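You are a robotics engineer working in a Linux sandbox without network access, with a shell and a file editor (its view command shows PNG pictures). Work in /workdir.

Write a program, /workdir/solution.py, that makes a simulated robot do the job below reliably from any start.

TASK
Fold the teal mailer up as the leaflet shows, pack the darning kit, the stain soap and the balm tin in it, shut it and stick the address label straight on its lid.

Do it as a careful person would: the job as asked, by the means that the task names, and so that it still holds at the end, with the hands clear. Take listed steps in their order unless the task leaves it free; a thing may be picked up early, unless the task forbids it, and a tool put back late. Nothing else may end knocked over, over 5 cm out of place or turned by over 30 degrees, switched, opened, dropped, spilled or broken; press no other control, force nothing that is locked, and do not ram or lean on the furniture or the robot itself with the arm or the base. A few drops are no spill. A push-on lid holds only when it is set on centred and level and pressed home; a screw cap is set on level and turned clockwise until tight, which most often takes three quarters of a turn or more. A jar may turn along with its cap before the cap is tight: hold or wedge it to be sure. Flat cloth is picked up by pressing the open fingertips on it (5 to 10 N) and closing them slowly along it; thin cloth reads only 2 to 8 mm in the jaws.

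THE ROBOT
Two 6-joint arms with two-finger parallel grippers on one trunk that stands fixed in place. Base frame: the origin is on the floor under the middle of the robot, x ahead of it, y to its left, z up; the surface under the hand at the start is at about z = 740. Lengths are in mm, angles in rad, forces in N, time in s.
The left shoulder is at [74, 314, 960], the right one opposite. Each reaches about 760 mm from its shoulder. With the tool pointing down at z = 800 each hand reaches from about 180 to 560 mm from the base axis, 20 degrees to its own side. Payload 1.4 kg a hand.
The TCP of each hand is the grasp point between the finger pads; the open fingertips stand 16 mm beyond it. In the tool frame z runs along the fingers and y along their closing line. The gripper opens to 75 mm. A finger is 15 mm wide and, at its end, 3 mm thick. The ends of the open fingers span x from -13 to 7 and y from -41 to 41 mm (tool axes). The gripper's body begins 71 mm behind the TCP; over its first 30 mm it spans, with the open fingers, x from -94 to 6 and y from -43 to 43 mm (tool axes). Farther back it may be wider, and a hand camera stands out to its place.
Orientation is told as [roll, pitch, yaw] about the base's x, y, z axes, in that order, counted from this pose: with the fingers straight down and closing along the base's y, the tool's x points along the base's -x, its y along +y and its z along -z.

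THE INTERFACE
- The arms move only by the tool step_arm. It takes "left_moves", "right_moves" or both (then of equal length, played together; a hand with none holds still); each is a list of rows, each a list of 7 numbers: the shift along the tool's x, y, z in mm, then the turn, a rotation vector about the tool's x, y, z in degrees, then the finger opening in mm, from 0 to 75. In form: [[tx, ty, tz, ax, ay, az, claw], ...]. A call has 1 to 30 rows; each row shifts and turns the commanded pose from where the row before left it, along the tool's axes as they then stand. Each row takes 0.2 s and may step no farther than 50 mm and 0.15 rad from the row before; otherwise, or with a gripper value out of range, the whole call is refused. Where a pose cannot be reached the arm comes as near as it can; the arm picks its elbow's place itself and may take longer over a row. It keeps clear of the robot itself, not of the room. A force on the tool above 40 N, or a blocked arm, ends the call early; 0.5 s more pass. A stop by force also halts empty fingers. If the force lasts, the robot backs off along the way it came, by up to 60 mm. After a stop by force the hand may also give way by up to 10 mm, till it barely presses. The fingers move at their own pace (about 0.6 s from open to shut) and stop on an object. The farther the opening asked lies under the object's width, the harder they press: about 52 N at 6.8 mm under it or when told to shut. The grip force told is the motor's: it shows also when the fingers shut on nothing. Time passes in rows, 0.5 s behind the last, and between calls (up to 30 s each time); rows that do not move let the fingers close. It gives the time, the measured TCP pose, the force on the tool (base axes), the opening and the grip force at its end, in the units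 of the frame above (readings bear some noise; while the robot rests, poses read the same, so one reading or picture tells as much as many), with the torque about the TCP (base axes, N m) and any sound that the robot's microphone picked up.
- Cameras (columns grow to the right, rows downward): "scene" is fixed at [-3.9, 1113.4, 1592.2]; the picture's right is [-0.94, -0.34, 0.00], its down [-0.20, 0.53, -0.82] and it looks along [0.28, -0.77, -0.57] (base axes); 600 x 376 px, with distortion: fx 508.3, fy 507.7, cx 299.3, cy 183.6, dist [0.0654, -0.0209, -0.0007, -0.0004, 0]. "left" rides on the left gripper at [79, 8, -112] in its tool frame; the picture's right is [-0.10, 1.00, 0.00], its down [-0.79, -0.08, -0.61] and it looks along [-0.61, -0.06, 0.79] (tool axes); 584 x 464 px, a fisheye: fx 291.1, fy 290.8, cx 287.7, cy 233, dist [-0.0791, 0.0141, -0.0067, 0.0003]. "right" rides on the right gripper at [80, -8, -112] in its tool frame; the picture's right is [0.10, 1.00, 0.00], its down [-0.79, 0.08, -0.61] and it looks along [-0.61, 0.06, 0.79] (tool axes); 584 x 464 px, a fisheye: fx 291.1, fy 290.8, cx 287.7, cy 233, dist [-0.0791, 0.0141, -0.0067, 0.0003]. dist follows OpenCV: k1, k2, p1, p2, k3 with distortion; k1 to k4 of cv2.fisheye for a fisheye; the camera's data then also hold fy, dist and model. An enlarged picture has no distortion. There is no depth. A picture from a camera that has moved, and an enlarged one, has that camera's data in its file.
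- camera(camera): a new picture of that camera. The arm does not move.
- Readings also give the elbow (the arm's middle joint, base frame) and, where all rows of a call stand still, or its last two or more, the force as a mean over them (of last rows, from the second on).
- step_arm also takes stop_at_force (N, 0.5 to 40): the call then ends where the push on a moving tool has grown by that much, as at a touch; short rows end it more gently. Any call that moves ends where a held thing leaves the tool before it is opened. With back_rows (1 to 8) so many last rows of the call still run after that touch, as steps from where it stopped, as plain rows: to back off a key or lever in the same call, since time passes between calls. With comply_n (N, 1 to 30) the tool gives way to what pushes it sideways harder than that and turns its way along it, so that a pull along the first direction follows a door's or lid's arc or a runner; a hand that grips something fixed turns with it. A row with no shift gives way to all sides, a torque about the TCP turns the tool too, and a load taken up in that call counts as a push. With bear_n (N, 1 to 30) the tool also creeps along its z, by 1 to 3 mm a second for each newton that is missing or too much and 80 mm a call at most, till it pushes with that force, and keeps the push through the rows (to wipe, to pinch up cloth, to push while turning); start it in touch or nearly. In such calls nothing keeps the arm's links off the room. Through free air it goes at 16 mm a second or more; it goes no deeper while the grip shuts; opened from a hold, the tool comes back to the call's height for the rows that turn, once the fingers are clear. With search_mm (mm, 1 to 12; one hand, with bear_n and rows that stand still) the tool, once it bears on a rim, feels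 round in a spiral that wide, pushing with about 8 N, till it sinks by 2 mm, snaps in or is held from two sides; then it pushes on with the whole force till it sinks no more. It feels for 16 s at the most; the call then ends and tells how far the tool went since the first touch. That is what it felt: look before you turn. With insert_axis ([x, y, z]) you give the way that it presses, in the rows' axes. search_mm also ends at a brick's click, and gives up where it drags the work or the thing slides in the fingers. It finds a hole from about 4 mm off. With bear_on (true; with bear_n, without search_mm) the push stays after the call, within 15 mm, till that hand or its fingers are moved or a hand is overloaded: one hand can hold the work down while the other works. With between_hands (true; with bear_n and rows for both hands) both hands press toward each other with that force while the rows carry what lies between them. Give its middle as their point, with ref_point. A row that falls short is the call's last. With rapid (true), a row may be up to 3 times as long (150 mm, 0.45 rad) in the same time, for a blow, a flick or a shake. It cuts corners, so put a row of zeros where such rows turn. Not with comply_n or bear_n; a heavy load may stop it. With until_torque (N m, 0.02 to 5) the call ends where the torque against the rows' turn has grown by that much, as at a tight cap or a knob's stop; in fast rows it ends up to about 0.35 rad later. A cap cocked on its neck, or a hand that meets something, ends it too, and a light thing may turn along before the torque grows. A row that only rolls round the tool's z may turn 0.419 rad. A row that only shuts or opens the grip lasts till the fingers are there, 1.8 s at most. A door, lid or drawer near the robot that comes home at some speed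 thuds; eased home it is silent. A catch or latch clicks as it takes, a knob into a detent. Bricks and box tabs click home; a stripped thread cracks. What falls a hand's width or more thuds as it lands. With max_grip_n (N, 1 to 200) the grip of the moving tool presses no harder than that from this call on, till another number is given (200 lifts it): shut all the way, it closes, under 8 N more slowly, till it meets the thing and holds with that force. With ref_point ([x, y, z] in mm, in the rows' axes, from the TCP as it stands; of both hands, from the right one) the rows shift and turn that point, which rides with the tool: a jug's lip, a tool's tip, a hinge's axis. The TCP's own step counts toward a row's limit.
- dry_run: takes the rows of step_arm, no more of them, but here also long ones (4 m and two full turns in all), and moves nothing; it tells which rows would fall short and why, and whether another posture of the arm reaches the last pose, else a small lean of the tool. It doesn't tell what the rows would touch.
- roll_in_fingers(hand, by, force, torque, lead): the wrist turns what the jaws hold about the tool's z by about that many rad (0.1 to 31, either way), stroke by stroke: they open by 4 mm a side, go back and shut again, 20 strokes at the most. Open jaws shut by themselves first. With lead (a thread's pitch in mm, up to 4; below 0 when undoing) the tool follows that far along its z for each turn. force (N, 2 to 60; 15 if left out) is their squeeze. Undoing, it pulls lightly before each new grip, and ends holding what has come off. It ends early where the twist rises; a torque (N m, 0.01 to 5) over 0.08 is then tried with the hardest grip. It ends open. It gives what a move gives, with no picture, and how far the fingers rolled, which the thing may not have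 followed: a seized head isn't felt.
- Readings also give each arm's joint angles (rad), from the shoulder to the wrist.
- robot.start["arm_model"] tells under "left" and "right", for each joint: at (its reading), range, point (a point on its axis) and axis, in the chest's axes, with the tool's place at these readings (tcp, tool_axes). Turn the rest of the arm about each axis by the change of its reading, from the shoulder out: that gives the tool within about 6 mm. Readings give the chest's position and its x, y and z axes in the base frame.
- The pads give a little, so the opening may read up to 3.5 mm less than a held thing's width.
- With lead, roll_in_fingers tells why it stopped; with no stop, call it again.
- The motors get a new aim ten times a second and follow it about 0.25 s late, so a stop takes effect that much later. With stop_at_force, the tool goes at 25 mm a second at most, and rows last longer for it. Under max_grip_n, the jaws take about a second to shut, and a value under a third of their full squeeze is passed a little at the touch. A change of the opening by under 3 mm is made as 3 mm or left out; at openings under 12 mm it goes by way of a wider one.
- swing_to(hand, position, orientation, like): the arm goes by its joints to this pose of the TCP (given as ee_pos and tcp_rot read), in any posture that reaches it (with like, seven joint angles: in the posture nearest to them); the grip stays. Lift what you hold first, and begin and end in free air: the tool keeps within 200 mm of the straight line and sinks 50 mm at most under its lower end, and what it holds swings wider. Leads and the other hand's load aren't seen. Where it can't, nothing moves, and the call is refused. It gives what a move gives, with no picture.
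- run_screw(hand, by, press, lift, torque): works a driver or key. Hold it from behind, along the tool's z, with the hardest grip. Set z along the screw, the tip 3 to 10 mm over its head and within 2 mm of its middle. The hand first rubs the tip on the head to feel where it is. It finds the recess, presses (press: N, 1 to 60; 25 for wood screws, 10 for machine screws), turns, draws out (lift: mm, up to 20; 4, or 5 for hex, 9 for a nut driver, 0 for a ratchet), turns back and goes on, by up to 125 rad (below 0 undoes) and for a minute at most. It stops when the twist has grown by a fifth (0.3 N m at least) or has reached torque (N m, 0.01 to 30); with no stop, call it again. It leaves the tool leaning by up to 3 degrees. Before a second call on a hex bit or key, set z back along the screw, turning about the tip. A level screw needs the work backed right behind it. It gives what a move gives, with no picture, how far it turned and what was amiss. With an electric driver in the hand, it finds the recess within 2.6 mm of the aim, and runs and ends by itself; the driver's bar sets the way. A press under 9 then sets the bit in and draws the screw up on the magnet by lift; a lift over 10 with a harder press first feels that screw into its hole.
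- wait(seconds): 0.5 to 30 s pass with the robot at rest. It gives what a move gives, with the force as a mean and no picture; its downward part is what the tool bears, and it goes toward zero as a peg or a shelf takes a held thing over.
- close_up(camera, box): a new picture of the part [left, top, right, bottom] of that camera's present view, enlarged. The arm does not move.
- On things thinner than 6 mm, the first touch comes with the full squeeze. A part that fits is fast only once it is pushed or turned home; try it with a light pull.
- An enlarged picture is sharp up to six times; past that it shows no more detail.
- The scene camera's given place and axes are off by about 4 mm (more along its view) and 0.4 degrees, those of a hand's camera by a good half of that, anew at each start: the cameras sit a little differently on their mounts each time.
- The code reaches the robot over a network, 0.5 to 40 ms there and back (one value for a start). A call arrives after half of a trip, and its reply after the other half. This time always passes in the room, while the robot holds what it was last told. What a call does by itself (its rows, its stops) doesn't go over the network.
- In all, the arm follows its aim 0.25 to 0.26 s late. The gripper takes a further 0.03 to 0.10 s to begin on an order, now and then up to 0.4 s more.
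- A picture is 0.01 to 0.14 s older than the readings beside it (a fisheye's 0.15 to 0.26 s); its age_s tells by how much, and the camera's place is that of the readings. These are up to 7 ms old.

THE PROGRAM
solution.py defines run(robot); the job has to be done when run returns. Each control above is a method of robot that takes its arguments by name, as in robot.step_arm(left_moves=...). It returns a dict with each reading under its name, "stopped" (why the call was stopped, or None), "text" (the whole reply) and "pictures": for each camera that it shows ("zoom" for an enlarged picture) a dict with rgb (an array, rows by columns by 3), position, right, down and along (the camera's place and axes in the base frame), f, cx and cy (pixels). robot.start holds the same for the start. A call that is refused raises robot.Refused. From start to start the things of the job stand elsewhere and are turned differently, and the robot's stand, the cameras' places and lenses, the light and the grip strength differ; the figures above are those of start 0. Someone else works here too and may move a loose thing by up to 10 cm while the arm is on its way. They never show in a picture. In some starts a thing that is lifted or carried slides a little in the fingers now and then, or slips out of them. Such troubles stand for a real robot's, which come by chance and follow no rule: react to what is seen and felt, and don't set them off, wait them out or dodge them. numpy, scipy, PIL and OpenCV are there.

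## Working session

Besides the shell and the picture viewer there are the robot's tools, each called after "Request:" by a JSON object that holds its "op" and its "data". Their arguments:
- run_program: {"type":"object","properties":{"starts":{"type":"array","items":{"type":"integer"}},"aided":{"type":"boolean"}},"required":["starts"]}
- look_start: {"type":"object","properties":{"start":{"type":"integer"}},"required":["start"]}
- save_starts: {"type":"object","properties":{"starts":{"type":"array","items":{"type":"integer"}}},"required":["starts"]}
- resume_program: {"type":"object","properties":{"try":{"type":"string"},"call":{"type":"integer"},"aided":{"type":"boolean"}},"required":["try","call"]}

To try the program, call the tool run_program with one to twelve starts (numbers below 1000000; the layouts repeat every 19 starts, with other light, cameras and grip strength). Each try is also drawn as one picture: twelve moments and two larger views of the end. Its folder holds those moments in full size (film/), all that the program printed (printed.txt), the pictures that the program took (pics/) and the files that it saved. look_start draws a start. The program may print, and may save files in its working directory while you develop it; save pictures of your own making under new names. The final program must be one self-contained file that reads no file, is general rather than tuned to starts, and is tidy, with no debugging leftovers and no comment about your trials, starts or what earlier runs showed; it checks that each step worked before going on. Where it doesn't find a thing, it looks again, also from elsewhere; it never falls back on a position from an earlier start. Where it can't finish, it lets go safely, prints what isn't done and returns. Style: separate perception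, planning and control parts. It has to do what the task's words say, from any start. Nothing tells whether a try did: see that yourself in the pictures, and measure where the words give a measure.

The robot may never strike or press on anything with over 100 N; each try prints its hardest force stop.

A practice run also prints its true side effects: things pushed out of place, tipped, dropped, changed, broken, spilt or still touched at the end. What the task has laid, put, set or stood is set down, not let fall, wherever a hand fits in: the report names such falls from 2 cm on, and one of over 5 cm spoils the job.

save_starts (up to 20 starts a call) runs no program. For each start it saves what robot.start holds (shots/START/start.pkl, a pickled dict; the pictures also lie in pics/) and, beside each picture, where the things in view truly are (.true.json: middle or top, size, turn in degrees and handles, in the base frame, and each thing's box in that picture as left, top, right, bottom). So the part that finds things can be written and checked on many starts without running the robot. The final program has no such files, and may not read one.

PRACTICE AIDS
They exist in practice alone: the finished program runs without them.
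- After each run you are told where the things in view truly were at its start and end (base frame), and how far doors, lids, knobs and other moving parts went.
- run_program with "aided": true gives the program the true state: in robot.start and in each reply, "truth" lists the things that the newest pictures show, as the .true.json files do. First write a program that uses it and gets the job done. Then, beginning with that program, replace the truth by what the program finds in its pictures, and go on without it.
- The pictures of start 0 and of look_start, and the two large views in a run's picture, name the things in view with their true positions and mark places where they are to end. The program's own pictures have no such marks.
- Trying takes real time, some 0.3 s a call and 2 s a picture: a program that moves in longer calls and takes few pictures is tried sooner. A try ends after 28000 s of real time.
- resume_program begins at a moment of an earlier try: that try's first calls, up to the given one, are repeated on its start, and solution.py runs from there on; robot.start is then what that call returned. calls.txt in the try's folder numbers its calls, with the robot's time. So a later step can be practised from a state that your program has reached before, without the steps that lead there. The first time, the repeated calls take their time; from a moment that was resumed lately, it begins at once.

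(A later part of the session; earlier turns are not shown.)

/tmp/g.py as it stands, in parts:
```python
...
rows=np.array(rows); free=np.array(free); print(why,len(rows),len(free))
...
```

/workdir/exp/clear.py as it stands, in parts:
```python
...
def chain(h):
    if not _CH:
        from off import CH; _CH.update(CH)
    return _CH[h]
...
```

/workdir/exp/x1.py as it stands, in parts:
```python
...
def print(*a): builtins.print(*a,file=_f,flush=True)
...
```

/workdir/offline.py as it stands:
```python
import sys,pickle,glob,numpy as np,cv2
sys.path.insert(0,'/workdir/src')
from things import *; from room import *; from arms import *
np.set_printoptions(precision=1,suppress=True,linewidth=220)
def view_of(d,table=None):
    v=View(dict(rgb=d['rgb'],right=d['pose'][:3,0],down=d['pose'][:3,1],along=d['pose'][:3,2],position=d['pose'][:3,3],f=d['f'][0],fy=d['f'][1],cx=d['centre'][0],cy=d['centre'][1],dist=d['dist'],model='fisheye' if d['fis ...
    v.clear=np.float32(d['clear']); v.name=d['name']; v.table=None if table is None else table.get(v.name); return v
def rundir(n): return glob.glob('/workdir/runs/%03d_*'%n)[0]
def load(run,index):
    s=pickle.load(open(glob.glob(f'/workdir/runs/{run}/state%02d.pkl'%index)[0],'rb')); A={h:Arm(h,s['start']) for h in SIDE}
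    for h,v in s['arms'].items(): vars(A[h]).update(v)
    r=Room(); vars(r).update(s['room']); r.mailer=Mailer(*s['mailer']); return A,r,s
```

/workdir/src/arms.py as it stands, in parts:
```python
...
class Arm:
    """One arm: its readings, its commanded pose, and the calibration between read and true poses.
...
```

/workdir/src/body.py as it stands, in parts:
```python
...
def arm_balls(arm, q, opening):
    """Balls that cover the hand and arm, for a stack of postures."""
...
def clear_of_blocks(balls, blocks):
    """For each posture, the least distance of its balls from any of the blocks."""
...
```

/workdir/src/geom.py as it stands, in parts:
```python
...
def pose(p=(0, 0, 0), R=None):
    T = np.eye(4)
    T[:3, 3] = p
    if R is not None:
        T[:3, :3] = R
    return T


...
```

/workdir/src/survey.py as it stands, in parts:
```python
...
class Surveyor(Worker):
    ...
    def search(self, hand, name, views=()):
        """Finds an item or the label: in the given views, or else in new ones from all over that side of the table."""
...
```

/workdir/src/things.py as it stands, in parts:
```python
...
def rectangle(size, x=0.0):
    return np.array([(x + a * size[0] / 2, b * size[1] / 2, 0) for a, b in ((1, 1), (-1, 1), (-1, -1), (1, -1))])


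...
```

```bash
cd /workdir && sed -i '/matplotlib/d;/^fig,ax/,$d' /tmp/g.py && cat >> /tmp/g.py <<'E'
np.set_printoptions(suppress=True,precision=0,linewidth=170)
import cv2
im=np.full((900,1500,3),255,np.uint8)
for k,sel in enumerate((rows[:,0]==-1,rows[:,0]!=-1)):
    for r in rows[sel]:
        c=cv2.applyColorMap(np.uint8([[np.clip(r[1]/45*255,0,255)]]),cv2.COLORMAP_JET)[0,0].tolist()
        cv2.circle(im,(int(50+k*750+2*r[2]),int(450-2*(r[4]-889))),4,c,-1)
    cv2.rectangle(im,(50+k*750-100,390),(50+k*750+300,510),(0,0,0),1)
cv2.imwrite('v/a.png',im)
r=rows[rows[:,0]==-1]; print(r[np.argsort(r[:,4])][::max(1,len(r)//40)])
E
python3 /tmp/g.py
```

```text
{"the arm would meet the robot's body": 312} 302 588
-63 6 [-0.3  0.5  9.2 27.  39.3] free min [-26.5 -11.1  -2.5]
-61 2 [16.  16.9 20.3 23.7 24.5] free min [46.7 49.5]
-60 2 [14.7 19.  36.2 53.5 57.8] free min [28.7]
-56 1 [29.4 29.4 29.4 29.4 29.4] free min [64.]
-41 3 [-10.6  -8.4   0.   10.   12.5] free min [-15.8 -13.2  -6.2]
-40 1 [32.4 32.4 32.4 32.4 32.4] free min []
-39 3 [20.4 23.1 33.9 34.6 34.8] free min [22.7]
-38 2 [15.  15.4 17.  18.7 19.1] free min [78.3]
-34 1 [29.9 29.9 29.9 29.9 29.9] free min []
-29 2 [22.9 25.7 37.  48.3 51.1] free min []
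-20 1 [7.9 7.9 7.9 7.9 7.9] free min [9.5]
-19 10 [-17.6   0.   12.1  56.6  85.6] free min [-10.    0.2   3.6]
-17 10 [-0.9  4.8  7.8 16.9 32.6] free min [-13.5  -8.3  -4.4]
-16 3 [35.5 37.6 46.1 53.8 55.8] free min [36.9]
-14 2 [33.8 34.4 36.6 38.7 39.3] free min [-2.7 -2.6 -1.5]
-13 7 [-5.4  6.3 22.1 56.  60.2] free min [16.4 36.8]
-11 2 [18.7 22.6 38.  53.4 57.3] free min [-8.5 12.5 17.2]
-10 13 [ 4.8  7.5 14.6 50.7 60.1] free min [0.4 2.3 3.1]
-8 12 [ 4.1  6.1 29.5 56.5 58. ] free min [-4.3 -1.8  1.1]
-5 1 [-9.2 -9.2 -9.2 -9.2 -9.2] free min [10.8 15.6 44.6]
-4 13 [-12.6  -7.1   9.9  32.6  33.9] free min [-10.9  -7.1  -6. ]
-2 1 [3.6 3.6 3.6 3.6 3.6] free min [25.6]
-1 159 [-17.    1.1  18.1  46.1  62.9] free min [-30.1 -25.3 -22.6]
2 12 [ 3.  17.3 27.9 47.8 60.3] free min [-16.5 -15.2  -8.2]
3 16 [-1.7  5.1 18.3 36.  44.7] free min [-19.9 -15.8 -15.7]
4 7 [ 1.8  2.1 15.2 25.3 31.4] free min [ 5.9 15.7 22.4]
5 7 [ 4.3  8.3 14.6 23.8 27. ] free min [19.6 27.5 32.2]
6 2 [ 1.   2.8 10.2 17.5 19.4] free min [11.7 46.8 71. ]
8 1 [38.4 38.4 38.4 38.4 38.4] free min [20.5 42.6]
[[  -1.   60.  187.  414.  788.   20.    1.]
 [  -1.   53.  184. -222.  794.   20.   -1.]
 [  -1.   51.  187.  282.  798.   20.    1.]
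 [  -1.   49.  187.  332.  801.   20.    1.]
 [  -1.   44.  183. -401.  804.   20.   -1.]
 [  -1.   40.  184.  -26.  809.   20.    1.]
 [  -1.   39.  185. -383.  811.   20.   -1.]
 [  -1.   41.  185. -437.  813.   20.   -1.]
 [  -1.   36.  184.  145.  815.   20.    1.]
 [  -1.   29.  179.  180.  819.   20.    1.]
 [  -1.   25.  177. -195.  823.   20.   -1.]
 [  -1.   29.  185.  -98.  824.   20.    1.]
 [  -1.   26.  183.   85.  827.   20.    1.]
 [  -1.   17.  174. -255.  830.   20.   -1.]
 [  -1.   25.  186.  -77.  833.   20.   -1.]
 [  -1.   28.  189. -431.  833.   20.   -1.]
 [  -1.   27.  191.  116.  834.   20.    1.]
 [  -1.   19.  182.  -19.  835.   20.   -1.]
 [  -1.   19.  182. -186.  837.   20.   -1.]
 [  -1.   23.  188.  -38.  840.   20.    1.]
 [  -1.   18.  183.  222.  841.   20.    1.]
 [  -1.   16.  181.  261.  842.   20.    1.]
 [  -1.   17.  184. -187.  843.   20.   -1.]
 [  -1.   17.  184.   19.  844.   20.   -1.]
 [  -1.   21.  189. -140.  846.   20.   -1.]
 [  -1.   19.  187. -426.  847.   20.   -1.]
 [  -1.   12.  179. -382.  847.   20.   -1.]
 [  -1.   12.  181. -119.  849.   20.    1.]
 [  -1.    8.  177. -169.  850.   20.   -1.]
 [  -1.   16.  185.   45.  851.   20.   -1.]
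 [  -1.   22.  189.  434.  853.   20.    1.]
 [  -1.    6.  175.  178.  853.   20.    1.]
 [  -1.   10.  180. -194.  855.   20.   -1.]
 [  -1.   17.  186.  239.  856.   20.    1.]
 [  -1.    2.  172. -363.  858.   20.   -1.]
 [  -1.   -5.  165.   27.  859.   20.    1.]
 [  -1.   18.  188.   83.  862.   20.    1.]
 [  -1.    5.  175.  355.  862.   20.    1.]
 [  -1.   21.  191.  137.  863.   20.   -1.]
 [  -1.   -5.  165.  -30.  864.   20.    1.]
 [  -1.    5.  175. -251.  866.   20.   -1.]
 [  -1.    4.  174.  306.  868.   20.    1.]
 [  -1.    0.  170.  215.  872.   20.    1.]
 [  -1.    1.  171.  243.  875.   20.    1.]
 [  -1.    7.  177. -350.  878.   20.   -1.]
 [  -1.   -8.  162. -385.  885.   20.   -1.]
 [  -1.   -0.  170. -283.  892.   20.   -1.]
 [  -1.   -0.  170. -418.  909.   20.   -1.]
 [  -1.    5.  175.  409.  922.   20.    1.]
 [  -1.    7.  176. -338.  928.   20.   -1.]
 [  -1.    5.  161.  243.  942.   20.    1.]
 [  -1.   38.  148. -294.  977.   20.   -1.]
 [  -1.   51.   94. -361.  990.   20.   -1.]]
```

View /workdir/v/a.png

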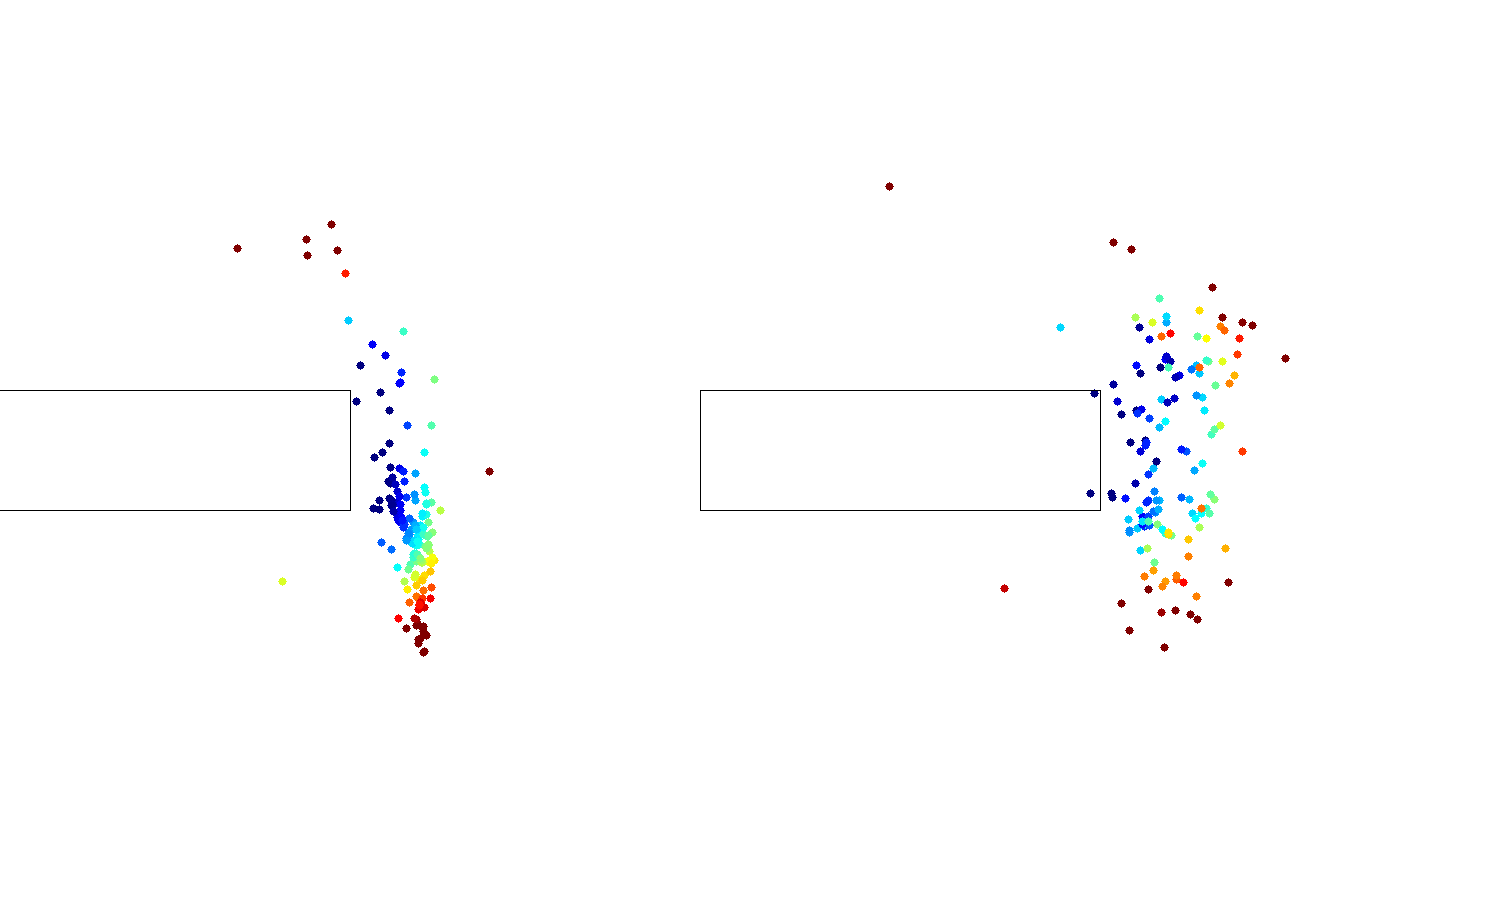

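```bash
cd /workdir && cat > /tmp/g2.py <<'E'
import sys,re; sys.path.insert(0,'/workdir')
from offline import *
from scipy.optimize import least_squares, minimize
np.set_printoptions(suppress=True,precision=1,linewidth=170)
st=pickle.load(open('shots/9/start.pkl','rb')); A={h:Arm(h,st) for h in SIDE}
D=pickle.load(open('runs/100_start9/guard.pkl','rb'))
hit=[];pre=[];fr=[];n=0
for h,Q,t in D:
    m=re.search(r'\(row (\d+): ([^;]*)',t); a=A[h]
    if m is None:
        b=arm_balls(a,np.array(Q),0)[:,:-6]
        d=clear_of_blocks(b,[BEAM])
        if d.min()<-10 and n<4: n+=1; print(t[:300], d.min(), b[d.argmin(),HAND_BALLS-1])
        fr.append(b); continue
    k=int(m.group(1))-2
    if k<1: continue
    b=arm_balls(a,np.array(Q[k-1:k+1]),0)[:,:-6]; hit.append(b[1]); pre.append(b[0])
hit=np.array(hit); pre=np.array(pre)
print(np.percentile(np.linalg.norm(hit[:,HAND_BALLS-1,:3]-pre[:,HAND_BALLS-1,:3],axis=1),(10,50,90)))
pickle.dump((hit,pre,fr),open('/tmp/gd.pkl','wb'))
print(D[0][2][:500]); print(len(D[0][1]))
E
python3 /tmp/g2.py; grep -n "guard" -B30 -A12 solution.py | tail -70
```

```text
every row is in reach -13.840288317773432 [155.9 421.8 911.9  20. ]
every row is in reach -16.67367353107494 [153.3 254.7 871.7  20. ]
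every row is in reach -15.685576074758444 [154.3  41.8 899.9  20. ]
every row is in reach -11.175703660659224 [158.8  34.1 916.8  20. ]
[3. 3. 3.]
left hand would fall short: row 28, 29 (row 28: the arm would meet the robot's body; short by 3.0 mm and 0.0 rad; no clear posture reaches the last pose from here; it does with the tool turned by [-0.052, 0.209, -0.14] rad about the base axes)
28
1-import sys,pickle,re,time
2-sys.path.insert(0,'/workdir/src')
3-from arms import *; from body import *
4-def run(robot):
5-    m=Mover(robot); rnd=np.random.default_rng(1); out=[]; log=open('log.txt','w'); t0=time.time()
6-    for h in SIDE:
7-        s=SIDE[h]
8-        m.go(OTHER[h],pose((270,-s*480,1000),DOWN)); m.go(h,[pose((330,s*250,1000),DOWN),Way(opening=0)])
9-        a=m[h]; n=0
10-        while n<450:
11-            d=vec(rnd.uniform(-.5,1.2),rnd.uniform(-1.2,1.2),-rnd.uniform(.1,1)); side=vec(rnd.uniform(-1,.4),rnd.uniform(-1,1),rnd.uniform(-.2,.5))
12-            T=pose((rnd.uniform(200,480),s*rnd.uniform(-150,500),rnd.uniform(755,1100) if rnd.random()<.5 else rnd.uniform(755,850)),tool_axes(d,side))
13-            step=unit(vec(-1,rnd.normal()*.5,rnd.normal()*.5))*3
14-            q=a.posture(T)
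15-            if q is None or a.chain.margin(q)<.1: continue
16-            c=clear_of_blocks(arm_balls(a,q,0)[:,:-6],[BEAM])[0]
17-            if not 50<c<80: continue
18-            Q=[a.posture(shifted(T,step*i)) for i in range(28)]
19-            if any(x is None or a.chain.margin(x)<0.03 for x in Q): continue
20-            P=[a.command,a.chain.fk((q+a.command_q)/2)]+[shifted(T,step*i) for i in range(28)]
21-            rows=[[*D[:3,3].tolist(),*np.degrees(rotvec(D[:3,:3])).tolist(),0] for D in (inv(A)@B for A,B in zip(P,P[1:]))]
22-            try: r=robot.dry_run(**{h+'_moves':rows})
23-            except Exception as e: print(e,file=log); n+=1; continue
24-            n+=1; out.append((h,np.array(Q),r['text']))
25-            if n<4: print(r['text'][:700],file=log,flush=True)
26:    pickle.dump(out,open('guard.pkl','wb')); print(time.time()-t0,file=log)
```

```bash
cd /workdir && cat > /tmp/g3.py <<'E'
import sys,re; sys.path.insert(0,'/workdir')
from offline import *
import cv2
np.set_printoptions(suppress=True,precision=1,linewidth=170)
hit,pre,fr=pickle.load(open('/tmp/gd.pkl','rb'))
F=np.concatenate(fr+[pre])
im=np.full((900,1600,3),255,np.uint8)
# free space swept by all balls (x,z) and (x,y)
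for b in F[::2].reshape(-1,4):
    if b[0]-b[3]<230 and abs(b[1])<430:
        cv2.circle(im,(int(100+2.5*b[0]),int(450-2.5*(b[2]-880))),int(2.5*b[3]),(200,255,200),-1)
    if b[0]-b[3]<230 and 800<b[2]<900:
        cv2.circle(im,(int(900+2.5*b[0]),int(450-.8*b[1])),int(1*b[3]),(200,255,200),-1)
for b in F[:,HAND_BALLS-1]:
    if abs(b[1])<430: cv2.circle(im,(int(100+2.5*b[0]),int(450-2.5*(b[2]-880))),1,(0,120,0),-1)
    if 800<b[2]<900: cv2.circle(im,(int(900+2.5*b[0]),int(450-.8*b[1])),1,(0,120,0),-1)
for b in hit[:,HAND_BALLS-1]:
    cv2.circle(im,(int(100+2.5*b[0]),int(450-2.5*(b[2]-880))),3,(0,0,255),-1)
    if 800<b[2]<900: cv2.circle(im,(int(900+2.5*b[0]),int(450-.8*b[1])),3,(0,0,255),-1)
cv2.rectangle(im,(0,int(450-2.5*39)),(475,int(450+2.5*21)),(0,0,0),1)
cv2.imwrite('v/a.png',im)
E
python3 /tmp/g3.py
```

```text
(no output)
```

View /workdir/v/a.png

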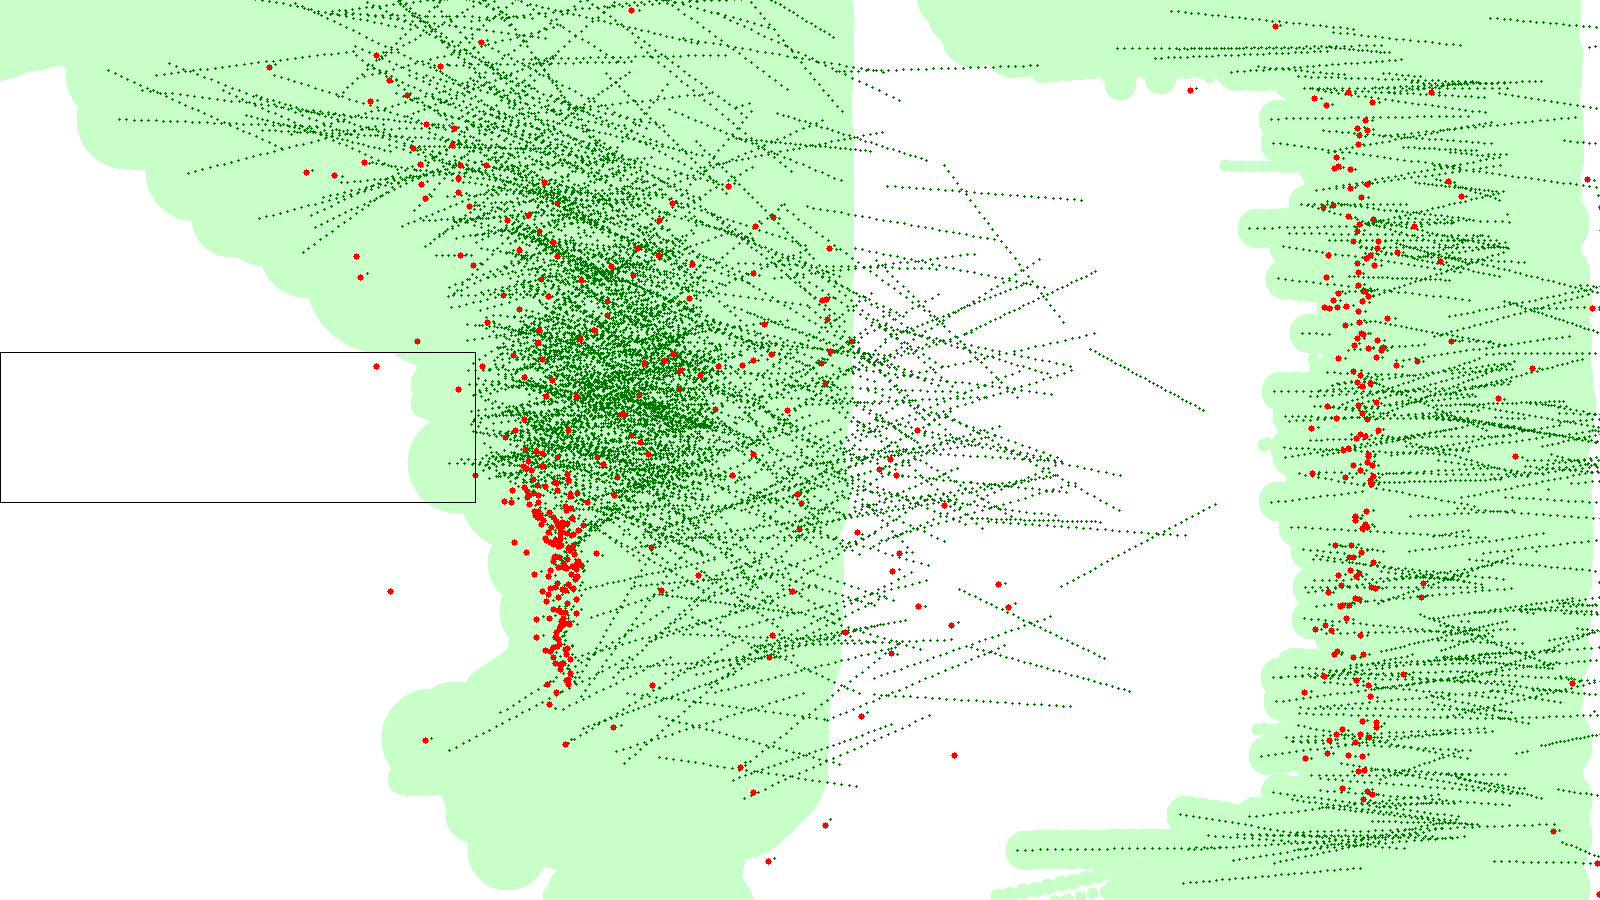

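```bash
cd /workdir && cat > /tmp/g4.py <<'E'
import sys,re; sys.path.insert(0,'/workdir')
from offline import *
from scipy.optimize import minimize
np.set_printoptions(suppress=True,precision=1,linewidth=170)
for n in range(19):
    st=pickle.load(open(f'shots/{n}/start.pkl','rb')); print(n,st['chest position'],Arm('left',st).chain.point[0],end=' | ')
print()
hit,pre,fr=pickle.load(open('/tmp/gd.pkl','rb'))
F=np.concatenate([f[-1:] for f in fr]+[f[13:14] for f in fr]+[pre])
def model(p):
    x1,y1,z0,z1=p[:4]
    return [(pose(((x1-50)/2,0,(z0+z1)/2)),vec((x1+50)/2,y1,(z1-z0)/2))]
def cl(B,p):
    B=B.copy(); B[:,HAND_BALLS-1,3]+=p[4]; B[:,:FINGER_BALLS,3]+=p[5]; B[:,HAND_BALLS:,3]+=p[6]
    return clear_of_blocks(B,model(p))
def cost(p): return np.log1p((cl(hit,p)/5)**2).sum()+np.log1p((np.minimum(cl(F,p),0)/5)**2).sum()
r=minimize(cost,[160,430,800,850,0,0,0],method='Powell'); p=r.x; print(p,r.fun)
c=cl(hit,p); print(np.percentile(c,(0,5,25,50,75,90,95,100)), np.percentile(cl(F,p),(0,1,5,10)))
for i in np.argsort(-c)[:25]:
    d=[clear_of_blocks(hit[i:i+1,j:j+1],model(p))[0] for j in range(hit.shape[1])]; j=int(np.argmin(d)); print(round(c[i]),j-HAND_BALLS,hit[i,j],'cam',hit[i,HAND_BALLS-1,:3],'tip',hit[i,0,:3])
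E
python3 /tmp/g4.py
```

```text
0 [0.0, 0.0, 960.0] [ 60.  300.  919.1] | 1 [-0.1, 0.0, 960.0] [ 59.9 300.  919.1] | 2 [0.2, 0.0, 960.0] [ 60.2 300.  919.1] | 3 [-0.1, -0.0, 959.9] [ 59.9 300.  919. ] | 4 [-0.1, -0.0, 960.0] [ 59.9 300.  919.1] | 5 [-0.1, 0.1, 960.2] [ 59.9 300.1 919.3] | 6 [-0.1, 0.0, 960.0] [ 59.9 300.  919.1] | 7 [-0.3, 0.0, 959.9] [ 59.7 300.  919. ] | 8 [-0.0, -0.0, 960.2] [ 60.  300.  919.3] | 9 [0.1, -0.1, 959.9] [ 60.1 299.9 919. ] | 10 [0.1, 0.1, 960.1] [ 60.1 300.1 919.2] | 11 [-0.2, 0.0, 959.9] [ 59.8 300.  919. ] | 12 [0.1, -0.1, 960.1] [ 60.1 299.9 919.2] | 13 [-0.1, 0.1, 960.0] [ 59.9 300.1 919.1] | 14 [0.1, 0.1, 960.0] [ 60.1 300.1 919.1] | 15 [-0.0, 0.1, 960.0] [ 60.  300.1 919.1] | 16 [0.1, 0.2, 960.0] [ 60.1 300.2 919.1] | 17 [-0.0, 0.0, 959.8] [ 60.  300.  918.9] | 18 [0.1, -0.1, 960.1] [ 60.1 299.9 919.2] | 
[160.9 427.6 795.  846.7   2.1   1.1  13.6] 289.66779858569845
[-14.5  -6.4  -1.6   1.3   5.4  10.7  80.7 155.7] [-11.2  -3.9  -0.2   2.7]
156 -41 [ 171.7  -88.5 1009.1    6. ] cam [ 143.9   24.6 1096. ] tip [ 172.6  -90.5 1012. ]
125 -19 [ 173.3 -429.4  986.8   16. ] cam [ 110.6 -287.2 1037.7] tip [ 241.5 -320.6  984. ]
121 -1 [  94.  -361.1  989.6   20. ] cam [  94.  -361.1  989.6] tip [ 231.  -399.  1020.2]
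117 -1 [128.6 306.4 986.3  20. ] cam [128.6 306.4 986.3] tip [268.3 267.7 974.5]
112 -63 [230.1 323.8 943.9   6. ] cam [ 115.9  291.5 1027.8] tip [230.1 323.8 943.9]
111 -41 [183.7 468.  955.8   6. ] cam [128.2 339.3 994.2] tip [181.4 469.6 958. ]
105 -41 [232.  354.4 933.5   6. ] cam [ 140.8  264.2 1001.9] tip [232.8 355.9 936.6]
105 -41 [242.2 362.9 923.4   6. ] cam [ 125.3  324.  1000.5] tip [243.1 365.2 926. ]
103 -10 [ 211.2 -386.8  955.1   16. ] cam [ 142.  -347.4 1008.5] tip [ 273.7 -307.8  961.4]
97 -63 [ 185.3 -241.9  947.5    6. ] cam [  67.7 -245.  1032.9] tip [ 185.3 -241.9  947.5]
93 -39 [ 250.4 -306.9  890.7    6. ] cam [ 147.8 -294.3  977.3] tip [ 257.4 -301.1  882. ]
88 -19 [ 130.4 -257.2  950.3   16. ] cam [  80.  -222.9 1102. ] tip [ 136.7 -138.3  998.4]
87 -41 [188.  284.2 937.1   6. ] cam [ 82.6 368.6 991.1] tip [190.4 286.6 938.3]
87 -13 [195.6 330.9 943.4  16. ] cam [ 108.1  350.1 1019.4] tip [206.8 435.2 955.1]
82 -63 [ 236.7 -334.1  893.5    6. ] cam [ 143.5 -276.1  988.7] tip [ 236.7 -334.1  893.5]
81 -17 [209.8 381.2 930.7  16. ] cam [ 122.8  276.9 1021.7] tip [222.3 254.8 918.1]
70 -63 [ 229.2 -289.5  882.1    6. ] cam [ 130.1 -249.2  980.6] tip [ 229.2 -289.5  882.1]
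67 -41 [ 159.9 -347.5  920.5    6. ] cam [ 212.7 -351.  1055.9] tip [ 156.7 -348.6  921.8]
64 -14 [ 201.8 -292.5  915.4   16. ] cam [ 105.8 -356.7  995.2] tip [ 222.4 -404.6  922.8]
50 -19 [210.1 336.3 890.2  16. ] cam [ 152.5  326.8 1042.9] tip [169.2 440.3 953.6]
37 -41 [ 163.2 -278.1  891.     6. ] cam [ 136.3 -287.4 1033.5] tip [ 166.7 -277.7  891.7]
15 -1 [182.9 233.3 877.1  20. ] cam [182.9 233.3 877.1] tip [313.1 170.3 862.6]
14 -63 [155.7 -43.4 867.5   6. ] cam [ 130.7  -55.6 1010.1] tip [155.7 -43.4 867.5]
13 -1 [ 176.9 -350.   878.4   20. ] cam [ 176.9 -350.   878.4] tip [ 319.1 -323.3  892.1]
13 -1 [187.  -15.6 870.3  20. ] cam [187.  -15.6 870.3] tip [314.4 -35.3 803.1]
```

```bash
cd /workdir && for n in 9 0 1 2; do grep -h -i "robot's body" runs/099_start$n/log.txt | cut -c1-700 | head -2; done; cat tplace.py; cat src/plans.py | head -120
```

```text
   STOP call 164  ["left hand out of reach, approached as far as the arm can: row 11 (row 11: the arm would meet the robot's body; short by 5.0 mm and 0.017 rad)"] _move:42<carry:2005<change_hands:2099<_run_code:88<_run_module_as_main
   STOP call 172  ["left hand out of reach, approached as far as the arm can: row 10 (row 10: the arm would meet the robot's body; short by 15.0 mm and 0.052 rad)"] _move:42<carry:2005<change_hands:2099<_run_code:88<_run_module_as_main
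   STOP call 166  ["left hand out of reach, approached as far as the arm can: row 11 (row 11: the arm would meet the robot's body; short by 12.0 mm and 0.035 rad)"] _move:42<carry:2005<change_hands:2099<_run_code:88<_run_module_as_main
   STOP call 39  ["right hand out of reach, approached as far as the arm can: row 12 (row 12: the arm would meet the robot's body; short by 3.0 mm and 0.035 rad)"] travel:1737<calibrate:1852<survey:1881<_run_code:88<_run_module_as_mai
from offline import *; from stages import *; from lay import layout; import time
S=make_stages()
def setup(n):
    st=pickle.load(open(f'shots/{n}/start.pkl','rb')); L=layout(n); m=L['teal mailer']; l=L['address label']
    r=Room(); r.mailer=Mailer(lying(*m['centre'][:2],m['yaw']+90)); r.label=lying(*l['centre'][:2],l['yaw']+90,75); r.feeder=r.label@pose((38,0,-75)); r.far=apply(r.mailer.T,(316,0,0))[0]+80
    for k in ITEMS: r.items[k]=lying(*L[k]['centre'][:2],L[k]['yaw'])
    return {h:Arm(h,st) for h in SIDE},r
if __name__=='__main__':
  print('   '+''.join('%-20s'%k for k in S))
  for n in map(int,sys.argv[1:]) if sys.argv[1:] else range(19):
    A,r=setup(n); T=r.mailer.T; s='%2d '%n; t=time.time()
    for k,st in S.items():
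        if k=='drag': s+='%3.0f,%4.0f,%3.0f:%3.0f    '%(*T[:2,3],heading(T),st.room(A,T,r.fixed())); continue
        G=st.place(A,r.fixed(),T,(lambda G:np.allclose(T,G,atol=.01) or can_drag(T,G) and S['drag'].room(A,G,r.fixed())>0) if k=='scoop' else None); s+='%3.0f,%4.0f,%3.0f:%3.0f%s   '%(*G[:2,3],heading(G),st.room(A,G,r.fixed()),'*' if np.allclose(G,T) else ' '); T=G
    print(s,'%.0fs'%(time.time()-t),flush=True)
import numpy as np
from geom import *
from mailer import *
from things import *


class Way:
    """A waypoint: the tool's true pose, its opening and the force it exerts; what is left out stays as it was."""

    def __init__(self, T=None, opening=None, push=None):
        self.T, self.opening, self.push = T, opening, None if push is None else np.array(push, float)

    def after(self, last):
        return Way(last.T if self.T is None else self.T, last.opening if self.opening is None else self.opening,
                   last.push if self.push is None else self.push)


# Ways are laid out in the mailer's frame for a hand that works on its left side; placed() mirrors them for the right.
UPRIGHT = tool_axes(-EZ, -EX)
NO_PUSH = (0, 0, 0)


def placed(T, hand, ways):
    """Ways in the base frame, from ways in the frame T."""
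    if isinstance(ways, Way):
        return placed(T, hand, [ways])[0]
    S = np.diag([1.0, SIDE[hand], 1, 1])
    return [Way(None if w.T is None else T @ S @ w.T @ S, w.opening,
                None if w.push is None else T[:3, :3] @ S[:3, :3] @ w.push) for w in ways]


def tip_at(point, R, x=0.0, y=0.0, back=0.0):
    """The tool's pose that puts the point (x, y) of its fingertips' plane at a place, or so far back from it."""
    return pose(point, R) @ pose((-x, -y, -TIP - back))


def slanted(forward=0.0, inward=0.0, yaw=0.0):
    """The upright tool, turned by yaw and then with its fingers pointing forward and toward the mailer's middle."""
    return rot(EX, -inward) @ rot(EY, -forward) @ rot(EZ, -yaw) @ UPRIGHT


def on_panel(name, folds, x, y, under=0.0):
    """A point of the flat blank after folding; under is its distance from the card's middle on the outer side."""
    return apply(panel_pose(name, folds), (x, y, CARD / 2 - under))


def drag_ways():
    """A fingertip goes down into the corner between the side flap and the back ear, pulls there, and leaves."""
    R = tool_axes((0.3, -0.05, -1), (-0.87, 0.5, 0))
    points = (84, 172, 60), (84, 172, 15), (84, 172, -6), (70, 163, -6), (62, 162, -6), (80, 170, 0), (90, 172, 50)
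    return [Way(tip_at(p, R), 0) for p in points]


def scoop_ways():
    """The outer finger pushes the wing's edge up by friction, turns its flat side under it and slides in."""
    def way(y, z, tilt, twist=0, yaw=10):
        R = rot(EZ, -yaw) @ rot(EX, -tilt) @ rot(EY, -twist) @ UPRIGHT
        return Way(tip_at((203, 150 + y, z), R, -6, 37.5), 75)
    return [way(18, 45, 12), way(13, 8, 12), way(13, -12, 12), way(-16, -10, 12),
            way(-16, 19, 12), way(-16, 19, 12, 32), way(-16, 19, 56, 32), way(-32, 12, 58, 10, -12)]


def backstop_ways():
    """A fingertip at the other wing's edge, which keeps the blank from sliding while it is scooped."""
    return [Way(tip_at((203, 150 + y, z), slanted(22, 5), 7, -3), 0)
            for y, z in ((18, 45), (13, 8), (13, -8), (-14, -6), (13, 5), (13, 45))]


def pin_base_ways():
    R = tool_axes((0.12, -0.05, -1), (0.24, 0.97, 0))
    return [Way(tip_at((0, 58, z), R), 0, NO_PUSH) for z in (45, 12, 2)] + [Way(push=(0, 0, -18))]


def raise_lid_way(angle, back=0.0):
    """The outer finger under the lid, with lid and back wall at an angle."""
    turn, slope = np.interp(angle, (30, 90), (-12, 28)), np.interp(angle, (0, 70, 100), (32, 10, 0))
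    y, depth = (np.interp(angle, (10, 20), pair) for pair in ((115, 76), (32, 14)))
    R = rot(EZ, -turn) @ rot(EX, slope - 90) @ UPRIGHT
    point = (np.interp(angle, (10, 60), (197, 194)), y, -1.5 - depth * np.tan(np.radians(slope)))
    return Way(panel_pose('back', {'back': angle}) @ tip_at(point, R, 0, 17.5, back), 35)


LID_GRIP = tip_at((194, 76, 0), rot(EZ, -33) @ rot(EX, -90) @ UPRIGHT)


def lid_way(back, lid=0.0, grip=LID_GRIP, tilt=0.0, opening=0.0, push=NO_PUSH):
    """The lid pinched from the side; tilt rocks the mailer backward, so that its front comes off the table."""
    return Way(rocked(tilt) @ panel_pose('lid', {'back': back, 'lid': lid}) @ grip, opening, push)


def rocked(tilt):
    return hinge((112, 0, 0), EY, tilt)


def press_back_way(angle, under=0.0, force=0.0):
    """A fingertip on the outside of the back wall, which leans in over the base."""
    R = tool_axes((0.05, -0.21, -1), (-0.82, 0.57, 0))
    return Way(tip_at(on_panel('back', {'back': angle}, 120, 40, under + 1.5), R), 0, (-0.25 * force, 0, -force))


def front_way(angle, slope=0.0, opening=0.0, back=0.0, push=NO_PUSH):
    """The front wall pinched near one end."""
    R = rot(EY, slope) @ tool_axes((cosd(30), -sind(30), 0), EY)
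    return Way(panel_pose('front', {'front': angle}) @ tip_at((-94, 66, CARD / 2), R, back=back), opening, push)


def ear_way(wall, angle, reach=42.0, z=14.0, off=7.0):
    """A fingertip on the outside of an ear of the upright front or back wall."""
    if wall == 'front':
        s, R = -1, tool_axes((0.176, -0.839, -1), (-0.94, 0.342, 0))
    else:
        yaw, forward, inward = (np.interp(angle, (35, 90, 110, 130, 150, 165), values) for values in (
            (0, 42, 52, 54, 60, 72), (15, 21, 24, 38, 48, 48), (52, 46, 48, 52, 50, 43)))
        s, R = 1, rot(EY, -forward) @ slanted(0, inward, -yaw)
    point = (s * (64 - reach * sind(angle) + off * cosd(angle)), 100 + reach * cosd(angle) + off * sind(angle), z)
    return Way(tip_at(point, R), 0)


def ear_ways(wall):
    """The ways to an ear, through its fold (far beyond square, since it springs back) and away again."""
```

```bash
cd /workdir && sed -n 120,326p src/plans.py; cat src/closing.py
```

```text
    """The ways to an ear, through its fold (far beyond square, since it springs back) and away again."""
    if wall == 'front':
        approach = [ear_way(wall, -45, 90, 90), ear_way(wall, -45, 75, 30), ear_way(wall, -45, 54)]
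        fold = [ear_way(wall, a) for a in (-10, 20, 50, 75, 100, 125, 145, 165)]
    else:
        round_it = [Way(tip_at(p, slanted(15, 52)), 0)
                    for p in ((60, 230, 60), (138, 190, 25), (135, 135, 12), (100, 138, 12), (72, 143, 12))]
        approach = round_it[:3]
        fold = round_it[3:] + [ear_way(wall, a, z=12 if a < 40 else 14) for a in (15, 35, 50, 75, 100, 125, 145, 162)]
    away = [ear_way(wall, a) for a in (135, 110, 85)] + [ear_way(wall, 70, off=15), ear_way(wall, 70, 60, 70, 70)]
    return approach, fold, away


def flap_point(outer, inner, reach, under):
    """A point on the outside of the inner wall; inner is the sum of the two creases on the wall's top."""
    folds = {'left outer': outer, 'left top': inner / 2, 'left inner': inner / 2}
    return on_panel('left inner', folds, 0, 178 + reach, under + 1.5)


def flap_push(angle, force):
    return 0, -force * sind(angle), force * cosd(angle)


def under_flap_ways(hand):
    """The outer finger goes under the side flap, while the other hand tips the mailer."""
    R, (x, low) = rot(EZ, 15) @ slanted(10, 52), ((-28, 12) if hand == 'left' else (-10, 33))
    return [Way(tip_at(p, R, 0, 37.5), 75) for p in ((x, 270, 100), (x, 262, low), (x, 225, low), (-14, 198, 33))]


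def raise_flap_ways():
    """The ways that break the outer wall's crease, and those that lead away."""
    def way(outer, tilt, x, reach, forward, force):
        R = rot(EY, -forward) @ slanted(0, tilt)
        return Way(tip_at(flap_point(outer, 0, reach, 2) + (x, 0, 0), R, 0, 37.5), 75, flap_push(outer, force))
    return ([way(22, 55, -12, 27, 10, 2), way(36, 55, -14, 25, 12, 3), way(55, 44, -22, 30, 24, 2),
             way(72, 32, -25, 35, 24, 2), way(92, 24, -25, 35, 24, 2)],
            [way(70, 35, -25, 40, 24, 0), way(45, 48, -25, 45, 24, 0), way(36, 50, -25, 110, 10, 0)])


def roll_ways(outer=34.0):
    """The inner finger rolls the flap over the ears, till the jaws straddle the double wall."""
    def way(outer, inner, tilt, opening, force, reach, under=3, forward=22):
        point = flap_point(outer, inner, reach, under) + (-20, 0, 0)
        return Way(tip_at(point, slanted(forward, tilt), 0, -opening / 2), opening, flap_push(outer + inner, force))
    return [way(outer, 0, 42, 0, 0, 95, forward=15), way(outer + 2, 0, 42, 0, 0, 42, forward=15),
            way(55, 0, 36, 20, 2, 42, forward=20), way(75, 0, 25, 50, 2, 44), way(92, 0, 15, 75, 2, 45),
            way(92, 30, 8, 75, 4, 45), way(92, 65, 0, 75, 4, 45), way(92, 100, -7, 75, 4, 45, 1),
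            way(91, 130, -7, 66, 3, 48, 0), way(90, 156, -3, 36, 2, 48, 0)]


def wall_way(z, opening=None, push=NO_PUSH, x=-20.0, y=99.5, forward=22.0):
    """The jaws over the double side wall."""
    return Way(tip_at((x, y, z), slanted(forward)), opening, push)


def wall_top_way(z, force=0.0, y=96.5):
    """A fingertip across the top of the double wall."""
    return Way(tip_at((-5, y, z), slanted(15, 0, -90)), 0, (0, 0, -force))


def wall_hold_way(z=35.0, opening=None):
    return wall_way(z, opening, x=-22, forward=33)


def tuck_twist_way(lid, tuck, lean, opening=10.0, back=0.0):
    """The tuck flap between the fingers, whose tips lie at its crease."""
    point = on_panel('tuck', {'back': 90, 'lid': lid, 'tuck': tuck}, 257, 30)
    return Way(tip_at(point, rot(EY, -lean) @ rot(EX, -30) @ tool_axes(-EZ, EY), back=back), opening)


def tuck_twist_ways():
    way = tuck_twist_way
    return ([way(0, 0, 10, 40, 70), way(0, 0, 10, 40), way(0, 0, 8, 14)],
            [way(-3, 20, 28), way(-6, 50, 54), way(-10, 75, 75), way(-12, 95, 93)],
            [way(-5, 70, 68), way(0, 50, 52, 30), way(0, 50, 52, 30, 85)])


def wing_twist_ways():
    """The wing between the fingers, whose tips lie at its crease: the ways in, through the twist and out."""
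    def way(angle, lead=0, opening=10, back=0):
        T, pitch = panel_pose('left wing', {'back': 90, 'left wing': angle}), np.interp(angle, (0, 70), (30, 17))
        R = T[:3, :3] @ rot(EX, lead) @ tool_axes((-sind(pitch), -cosd(pitch), 0), -EX)
        return Way(tip_at(apply(T, (198.5, 102, CARD / 2)), R, back=back), opening)
    return ([way(0, 0, 45, 80), way(0, 0, 45)], [way(0), way(20, 6), way(55, 6), way(90, 7)],
            [way(50), way(48, 0, 30), way(48, 0, 30, 80)])


def wing_way(lid, wing, opening, force=0.0, down=0.0, under=3.0, back=0.0):
    """One finger on the outside of the wing and the other behind the lid; shut, they lay the wing on the lid."""
    folds = {'back': 90, 'lid': lid, 'left wing': wing}
    L, low = panel_pose('lid', folds)[:3, :3], np.clip(lid / 55, 0, 1)
    pitch = 24 + 21 * low
    R = rot(EY, 3) @ L @ rot(EX, -10 * low) @ tool_axes((-sind(pitch), -cosd(pitch), 0), EX)
    point = on_panel('left wing', folds, 216.5, 92 + np.interp(wing, (130, 178), (40, 34)), under)
    push = (0, panel_pose('left wing', folds)[1, 2] * force, -down)
    return Way(tip_at(point, R, 0, np.sign(R[:, 1] @ L[:, 2]) * opening / 2, back), opening, push)


def wing_fold_ways(wing=48.0):
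    return ([wing_way(3, wing - 3, 50, under=15, back=45), wing_way(3, wing - 3, 50, under=15), wing_way(3, wing, 50, under=10)],
            [wing_way(3, *w) for w in ((65, 58, 1.5), (90, 60, 3), (110, 56, 4), (130, 42, 4), (155, 22, 2), (178, 0, 0))])


def wing_release_ways(lid):
    return [wing_way(lid, *w) for w in ((155, 24), (130, 46), (100, 62), (80, 62))] + [wing_way(lid, 80, 62, back=60)]


def lower_lid_way(lid, inward, down):
    way = wing_way(lid, 178, 0, down=down)
    return Way(way.T, 0, way.push - inward * vec(cosd(lid), 0, sind(lid)))


def across_lid(lean):
    return rot(EY, -lean) @ rot(EX, -22) @ tool_axes(-EZ, EY)


def knee_way(lid, tuck, opening, lean, force=0.0, down=0.0, up=0.0):
    """One finger on the outside of the tuck flap and the other behind the lid."""
    folds, R = {'back': 90, 'lid': lid, 'tuck': tuck}, across_lid(lean)
    push = panel_pose('tuck', folds)[:3, 2] * force - down * EZ
    return Way(tip_at(on_panel('tuck', folds, 295, 25, 3) + up * EZ, R, 0, -np.sign(R[0, 1]) * opening / 2), opening, push)


def knee_grip_way(lid, tuck=114.0, down=4.0, along=62.0):
    """The jaws across the corner between the tuck flap and the lid, with the rear finger so far along the lid."""
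    folds = {'back': 90, 'lid': lid, 'tuck': tuck}
    span = on_panel('tuck', folds, 295, 0, 3) - on_panel('lid', folds, 132.5 + along, 0, 3)
    return knee_way(lid, tuck, np.linalg.norm(span), -np.degrees(np.arctan2(span[2], -span[0])), down=down)


def knee_ways(lid, tuck):
    """The ways to the tuck flap of the half lowered lid, those that fold it, and those that lead it into the box."""
    return ([knee_way(lid, tuck, 72, 0, up=up) for up in (50, 8)],
            [knee_way(lid, *w) for w in ((55, 72, 0, 2), (75, 75, 0, 3.5), (95, 75, -2, 5), (110, 72, -5, 5.5))],
            [knee_grip_way(a) for a in (lid, 52, 60, 68)])


def press_lid_way(lid, opening=0.0, force=0.0, under=3.0, lean=10.0, along=100.0):
    """The rear finger on the lid, so far along it."""
    R = across_lid(lean)
    point = on_panel('lid', {'back': 90, 'lid': lid}, 132.5 + along, 25, under)
    return Way(tip_at(point, R, 0, np.sign(R[0, 1]) * opening / 2), opening, (0, 0, -force))


def lid_down_ways():
    """The front finger lets the tuck flap go, while the rear one pushes the lid on down."""
    return [press_lid_way(lid, 75, force, under, lean, 62) for lid, force, under, lean in (
        (73, 6, 3, 4), (82, 9, 3, -6), (90, 13, 3, -10), (90, 0, 3, -10), (90, 0, 50, -5))]


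LID_TOP = 70.0
# In the order of packing: where the item is set down, where it is slid to, and the hand's leans that fit in the box.
PACKING = {'balm tin': ((24, -38), (28, -57), (38, 34)),
           'darning kit': ((4, 39), (4, 47), (30, 24, 36)),
           'stain soap': ((-8, -6), (-8, -6), (28, 22, 33))}


def item_way(lean, z, opening=None, yaw=0.0, inward=0.0):
    """The jaws across an item, in the item's frame, with the item z above its place."""
    return Way(tip_at((0, 0, z + 3 + 7 * abs(sind(lean))), rot(EZ, yaw) @ slanted(lean, inward)), opening)


def rake_ways(size, lean):
    """The parted fingertips go down behind an item and draw it nearer; x runs away from the arm."""
    points = (size + 22, 60), (size + 22, 6), (size - 95, 6), (size - 75, 50)
    return [Way(tip_at((x, 0, z), slanted(lean)), 26) for x, z in points]


LABEL_BITE = 14.0
LAY_PITCH = 40.0
LABEL_ON_LID = pose((2, 0, LID_TOP - 1))


def label_way(grip, inside, z, opening=None):
    """The fingertips so far inside the label's near end, in the label's frame; grip is (pitch, turn, camera's side)."""
    pitch, turn, side = grip
    R = rot(EY, pitch) @ rot(EZ, turn) @ tool_axes(EX, side * EY)
    return Way(tip_at((inside - LABEL[0] / 2, 0, z), R), opening)


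def pick_label_ways(grip):
    """The ways to the label, those on which the shutting jaws bend its end up, and those that peel it off."""
    bent = 30 - LABEL_BITE
    return ([label_way(grip, -30, 45, 30), label_way(grip, -15, 0, 30), label_way(grip, 15, 0, 30)],
            [label_way(grip, 30 - bent * cosd(grip[0]), bent * sind(grip[0]) - 2, 6), Way(opening=0)],
            [label_way(grip, inside, z) for inside, z in ((24, 25), (32, 48), (25, 90))])


def lay_label_ways(grip):
    """The label's far end meets the lid first; the held end then comes down in an arc about it."""
    grip, free = (LAY_PITCH, *grip[1:]), LABEL[0] - LABEL_BITE
    arc = [label_way(grip, LABEL[0] - np.sqrt(free ** 2 - min(z, 53) ** 2) + 2, z) for z in (90, 60, 48, 36, 22, 9)]
    return arc, [label_way(grip, LABEL_BITE, 9, 10), label_way(grip, -12, 8), label_way(grip, -14, 45)]


def held_label(grip):
    """The pose of a well held label in the tool's frame."""
    return inv(label_way((0, *grip[1:]), LABEL_BITE, 0).T)


def hold_label_way(z, force=0.0):
    """A fingertip on the label's far end, clear of the hand that lays it."""
    return Way(tip_at((30, 8, z), rot(EX, -35) @ slanted(-10, 0, -90)), 0, (0, 0, -force))


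def smooth_label_way(x, y, z, force=0.0):
    return Way(tip_at((x, y, z), slanted(12, 12)), 0, (0, 0, -force))
import numpy as np
from folding import *


class Closer(Folder):
    """Folds the lid's flaps and shuts the box."""

    def against(self, holder, ways, share, axes=(1, 1, 0)):
        """The holding hand's answer to the pushes of the working hand's ways."""
        return [Way(push=self.mover[holder].push - share * way.push * axes) for way in ways]

    def twist(self, hand, name, ways, rest_angle):
        """Breaks a flap's crease by turning the jaws about it, which leaves the lid nearly unloaded."""
        ways_in, twist, ways_out = ways
        for attempt in range(3):
            self.inspect(hand, {'lid': 6, name: 4 + 16 * (attempt > 0)}, ways_in[0], target=(30, 0, 100))
            if self.fold(name) > 30:
                return
            lid = self.fold('lid')
            leaning = self.room.mailer.T @ panel_pose('lid', {'back': 90, 'lid': lid}) @ inv(panel_pose('lid', {'back': 90}))
            self.travel(hand, placed(leaning, hand, ways_in[0]).T, ways_in[0].opening)
            self.mover.go(hand, placed(leaning, hand, ways_in[1:]), rest=1)
            self.follow(hand, twist, rest=2)
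            self.mover.wait(1)
            self.follow(hand, ways_out)
            self.expect({name: rest_angle})
            self.inspect(hand, {'lid': 6, name: 20}, ways_out[-1], target=(30, 0, 100))
            if self.fold(name) > 30:
                return
        raise Trouble(f'the {name} cannot be creased')

    def crease_tuck(self):
        self.hold_wall()
        self.carry('left', wall_hold_way(), 'tuck', 22)
        self.twist('right', 'tuck', tuck_twist_ways(), 45)
        self.rest('right')
        self.carry('left', wall_hold_way(), 'shut', 18)

    def fold_wing(self, hand):
        """Creases a wing and lays it on the lid, where the jaws then hold both."""
        holder, name = OTHER[hand], f'{hand} wing'
        self.twist(hand, name, wing_twist_ways(), 48)
        for attempt in range(3):
            near, fold = wing_fold_ways(min(self.fold(name), 65))
            self.reach(hand, near, rest=1)
            fold = self.at(hand, fold)
            self.mover.move({hand: fold, holder: self.against(holder, fold, 0.7)}, speed=60, rest=3)
            if 4 < self.mover[hand].width < 16:
                self.expect({name: 172, 'lid': 3})
                return
            self.follow(hand, wing_release_ways(3), speed=70)
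            self.inspect(hand, {'lid': 6, name: 30}, near[0], target=(30, 0, 100))
        raise Trouble(f'the {name} cannot be folded')

    def fold_wings(self):
        self.fold_wing('right')
        self.mover.go('left', [Way(push=NO_PUSH), Way(opening=40), shifted(self.mover['left'].aim, (0, 0, 55))])
        self.mover.go('right', Way(push=(0, 0, -4)))
        self.fold_wing('left')
        self.mover.wait(8)
        self.follow('left', wing_release_ways(3), speed=70)
        self.expect({'left wing': 100})

    def shut_lid(self):
        """The right hand lowers the lid halfway; the left one folds the tuck flap under, leads it in and presses."""
        self.rest('left')
        self.follow('right', [lower_lid_way(3, 0, 7)] + [lower_lid_way(a, 2, 7) for a in (15, 30, 46)], turn=20, rest=2)
        self.expect({'lid': 44})
        self.inspect('left', {'lid': 6, 'tuck': 8}, knee_ways(44, 42)[0][0], target=(0, 0, 100))
        lid = self.fold('lid')
        near, fold, lower = knee_ways(lid, min(self.fold('tuck'), 52))
        self.reach('left', near, rest=1)
        fold = self.at('left', fold)
        self.mover.move({'left': fold, 'right': self.against('right', fold, 0.8, 1)}, speed=50, rest=2)
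        self.mover.move({'left': self.at('left', lower[0]), 'right': Way(push=(0, 0, -2))}, speed=50, rest=3)
        self.follow('right', wing_release_ways(lid), speed=70)
        self.follow('left', lower[1:], speed=40, turn=20, rest=1)
        self.follow('left', lid_down_ways(), speed=50, turn=25, rest=1)
        self.expect({'lid': 90, 'tuck': 90, 'left wing': 90, 'right wing': 90})
        self.rest('right')
        self.press_lid()

    def press_lid(self):
        self.inspect('left', {'lid': 15}, press_lid_way(90, under=40))
        if self.fold('lid') < 70:
            raise Trouble('the tuck flap has not gone into the box')
        self.reach('left', [press_lid_way(90, under=under) for under in (45, 12, -3)], speed=60, rest=1)
        self.mover.go('left', Way(push=(0, 0, -9)), rest=3)
        self.mover.wait(10)
        self.follow('left', [Way(push=NO_PUSH), press_lid_way(90, under=60)])
        self.expect({'lid': 90})
```

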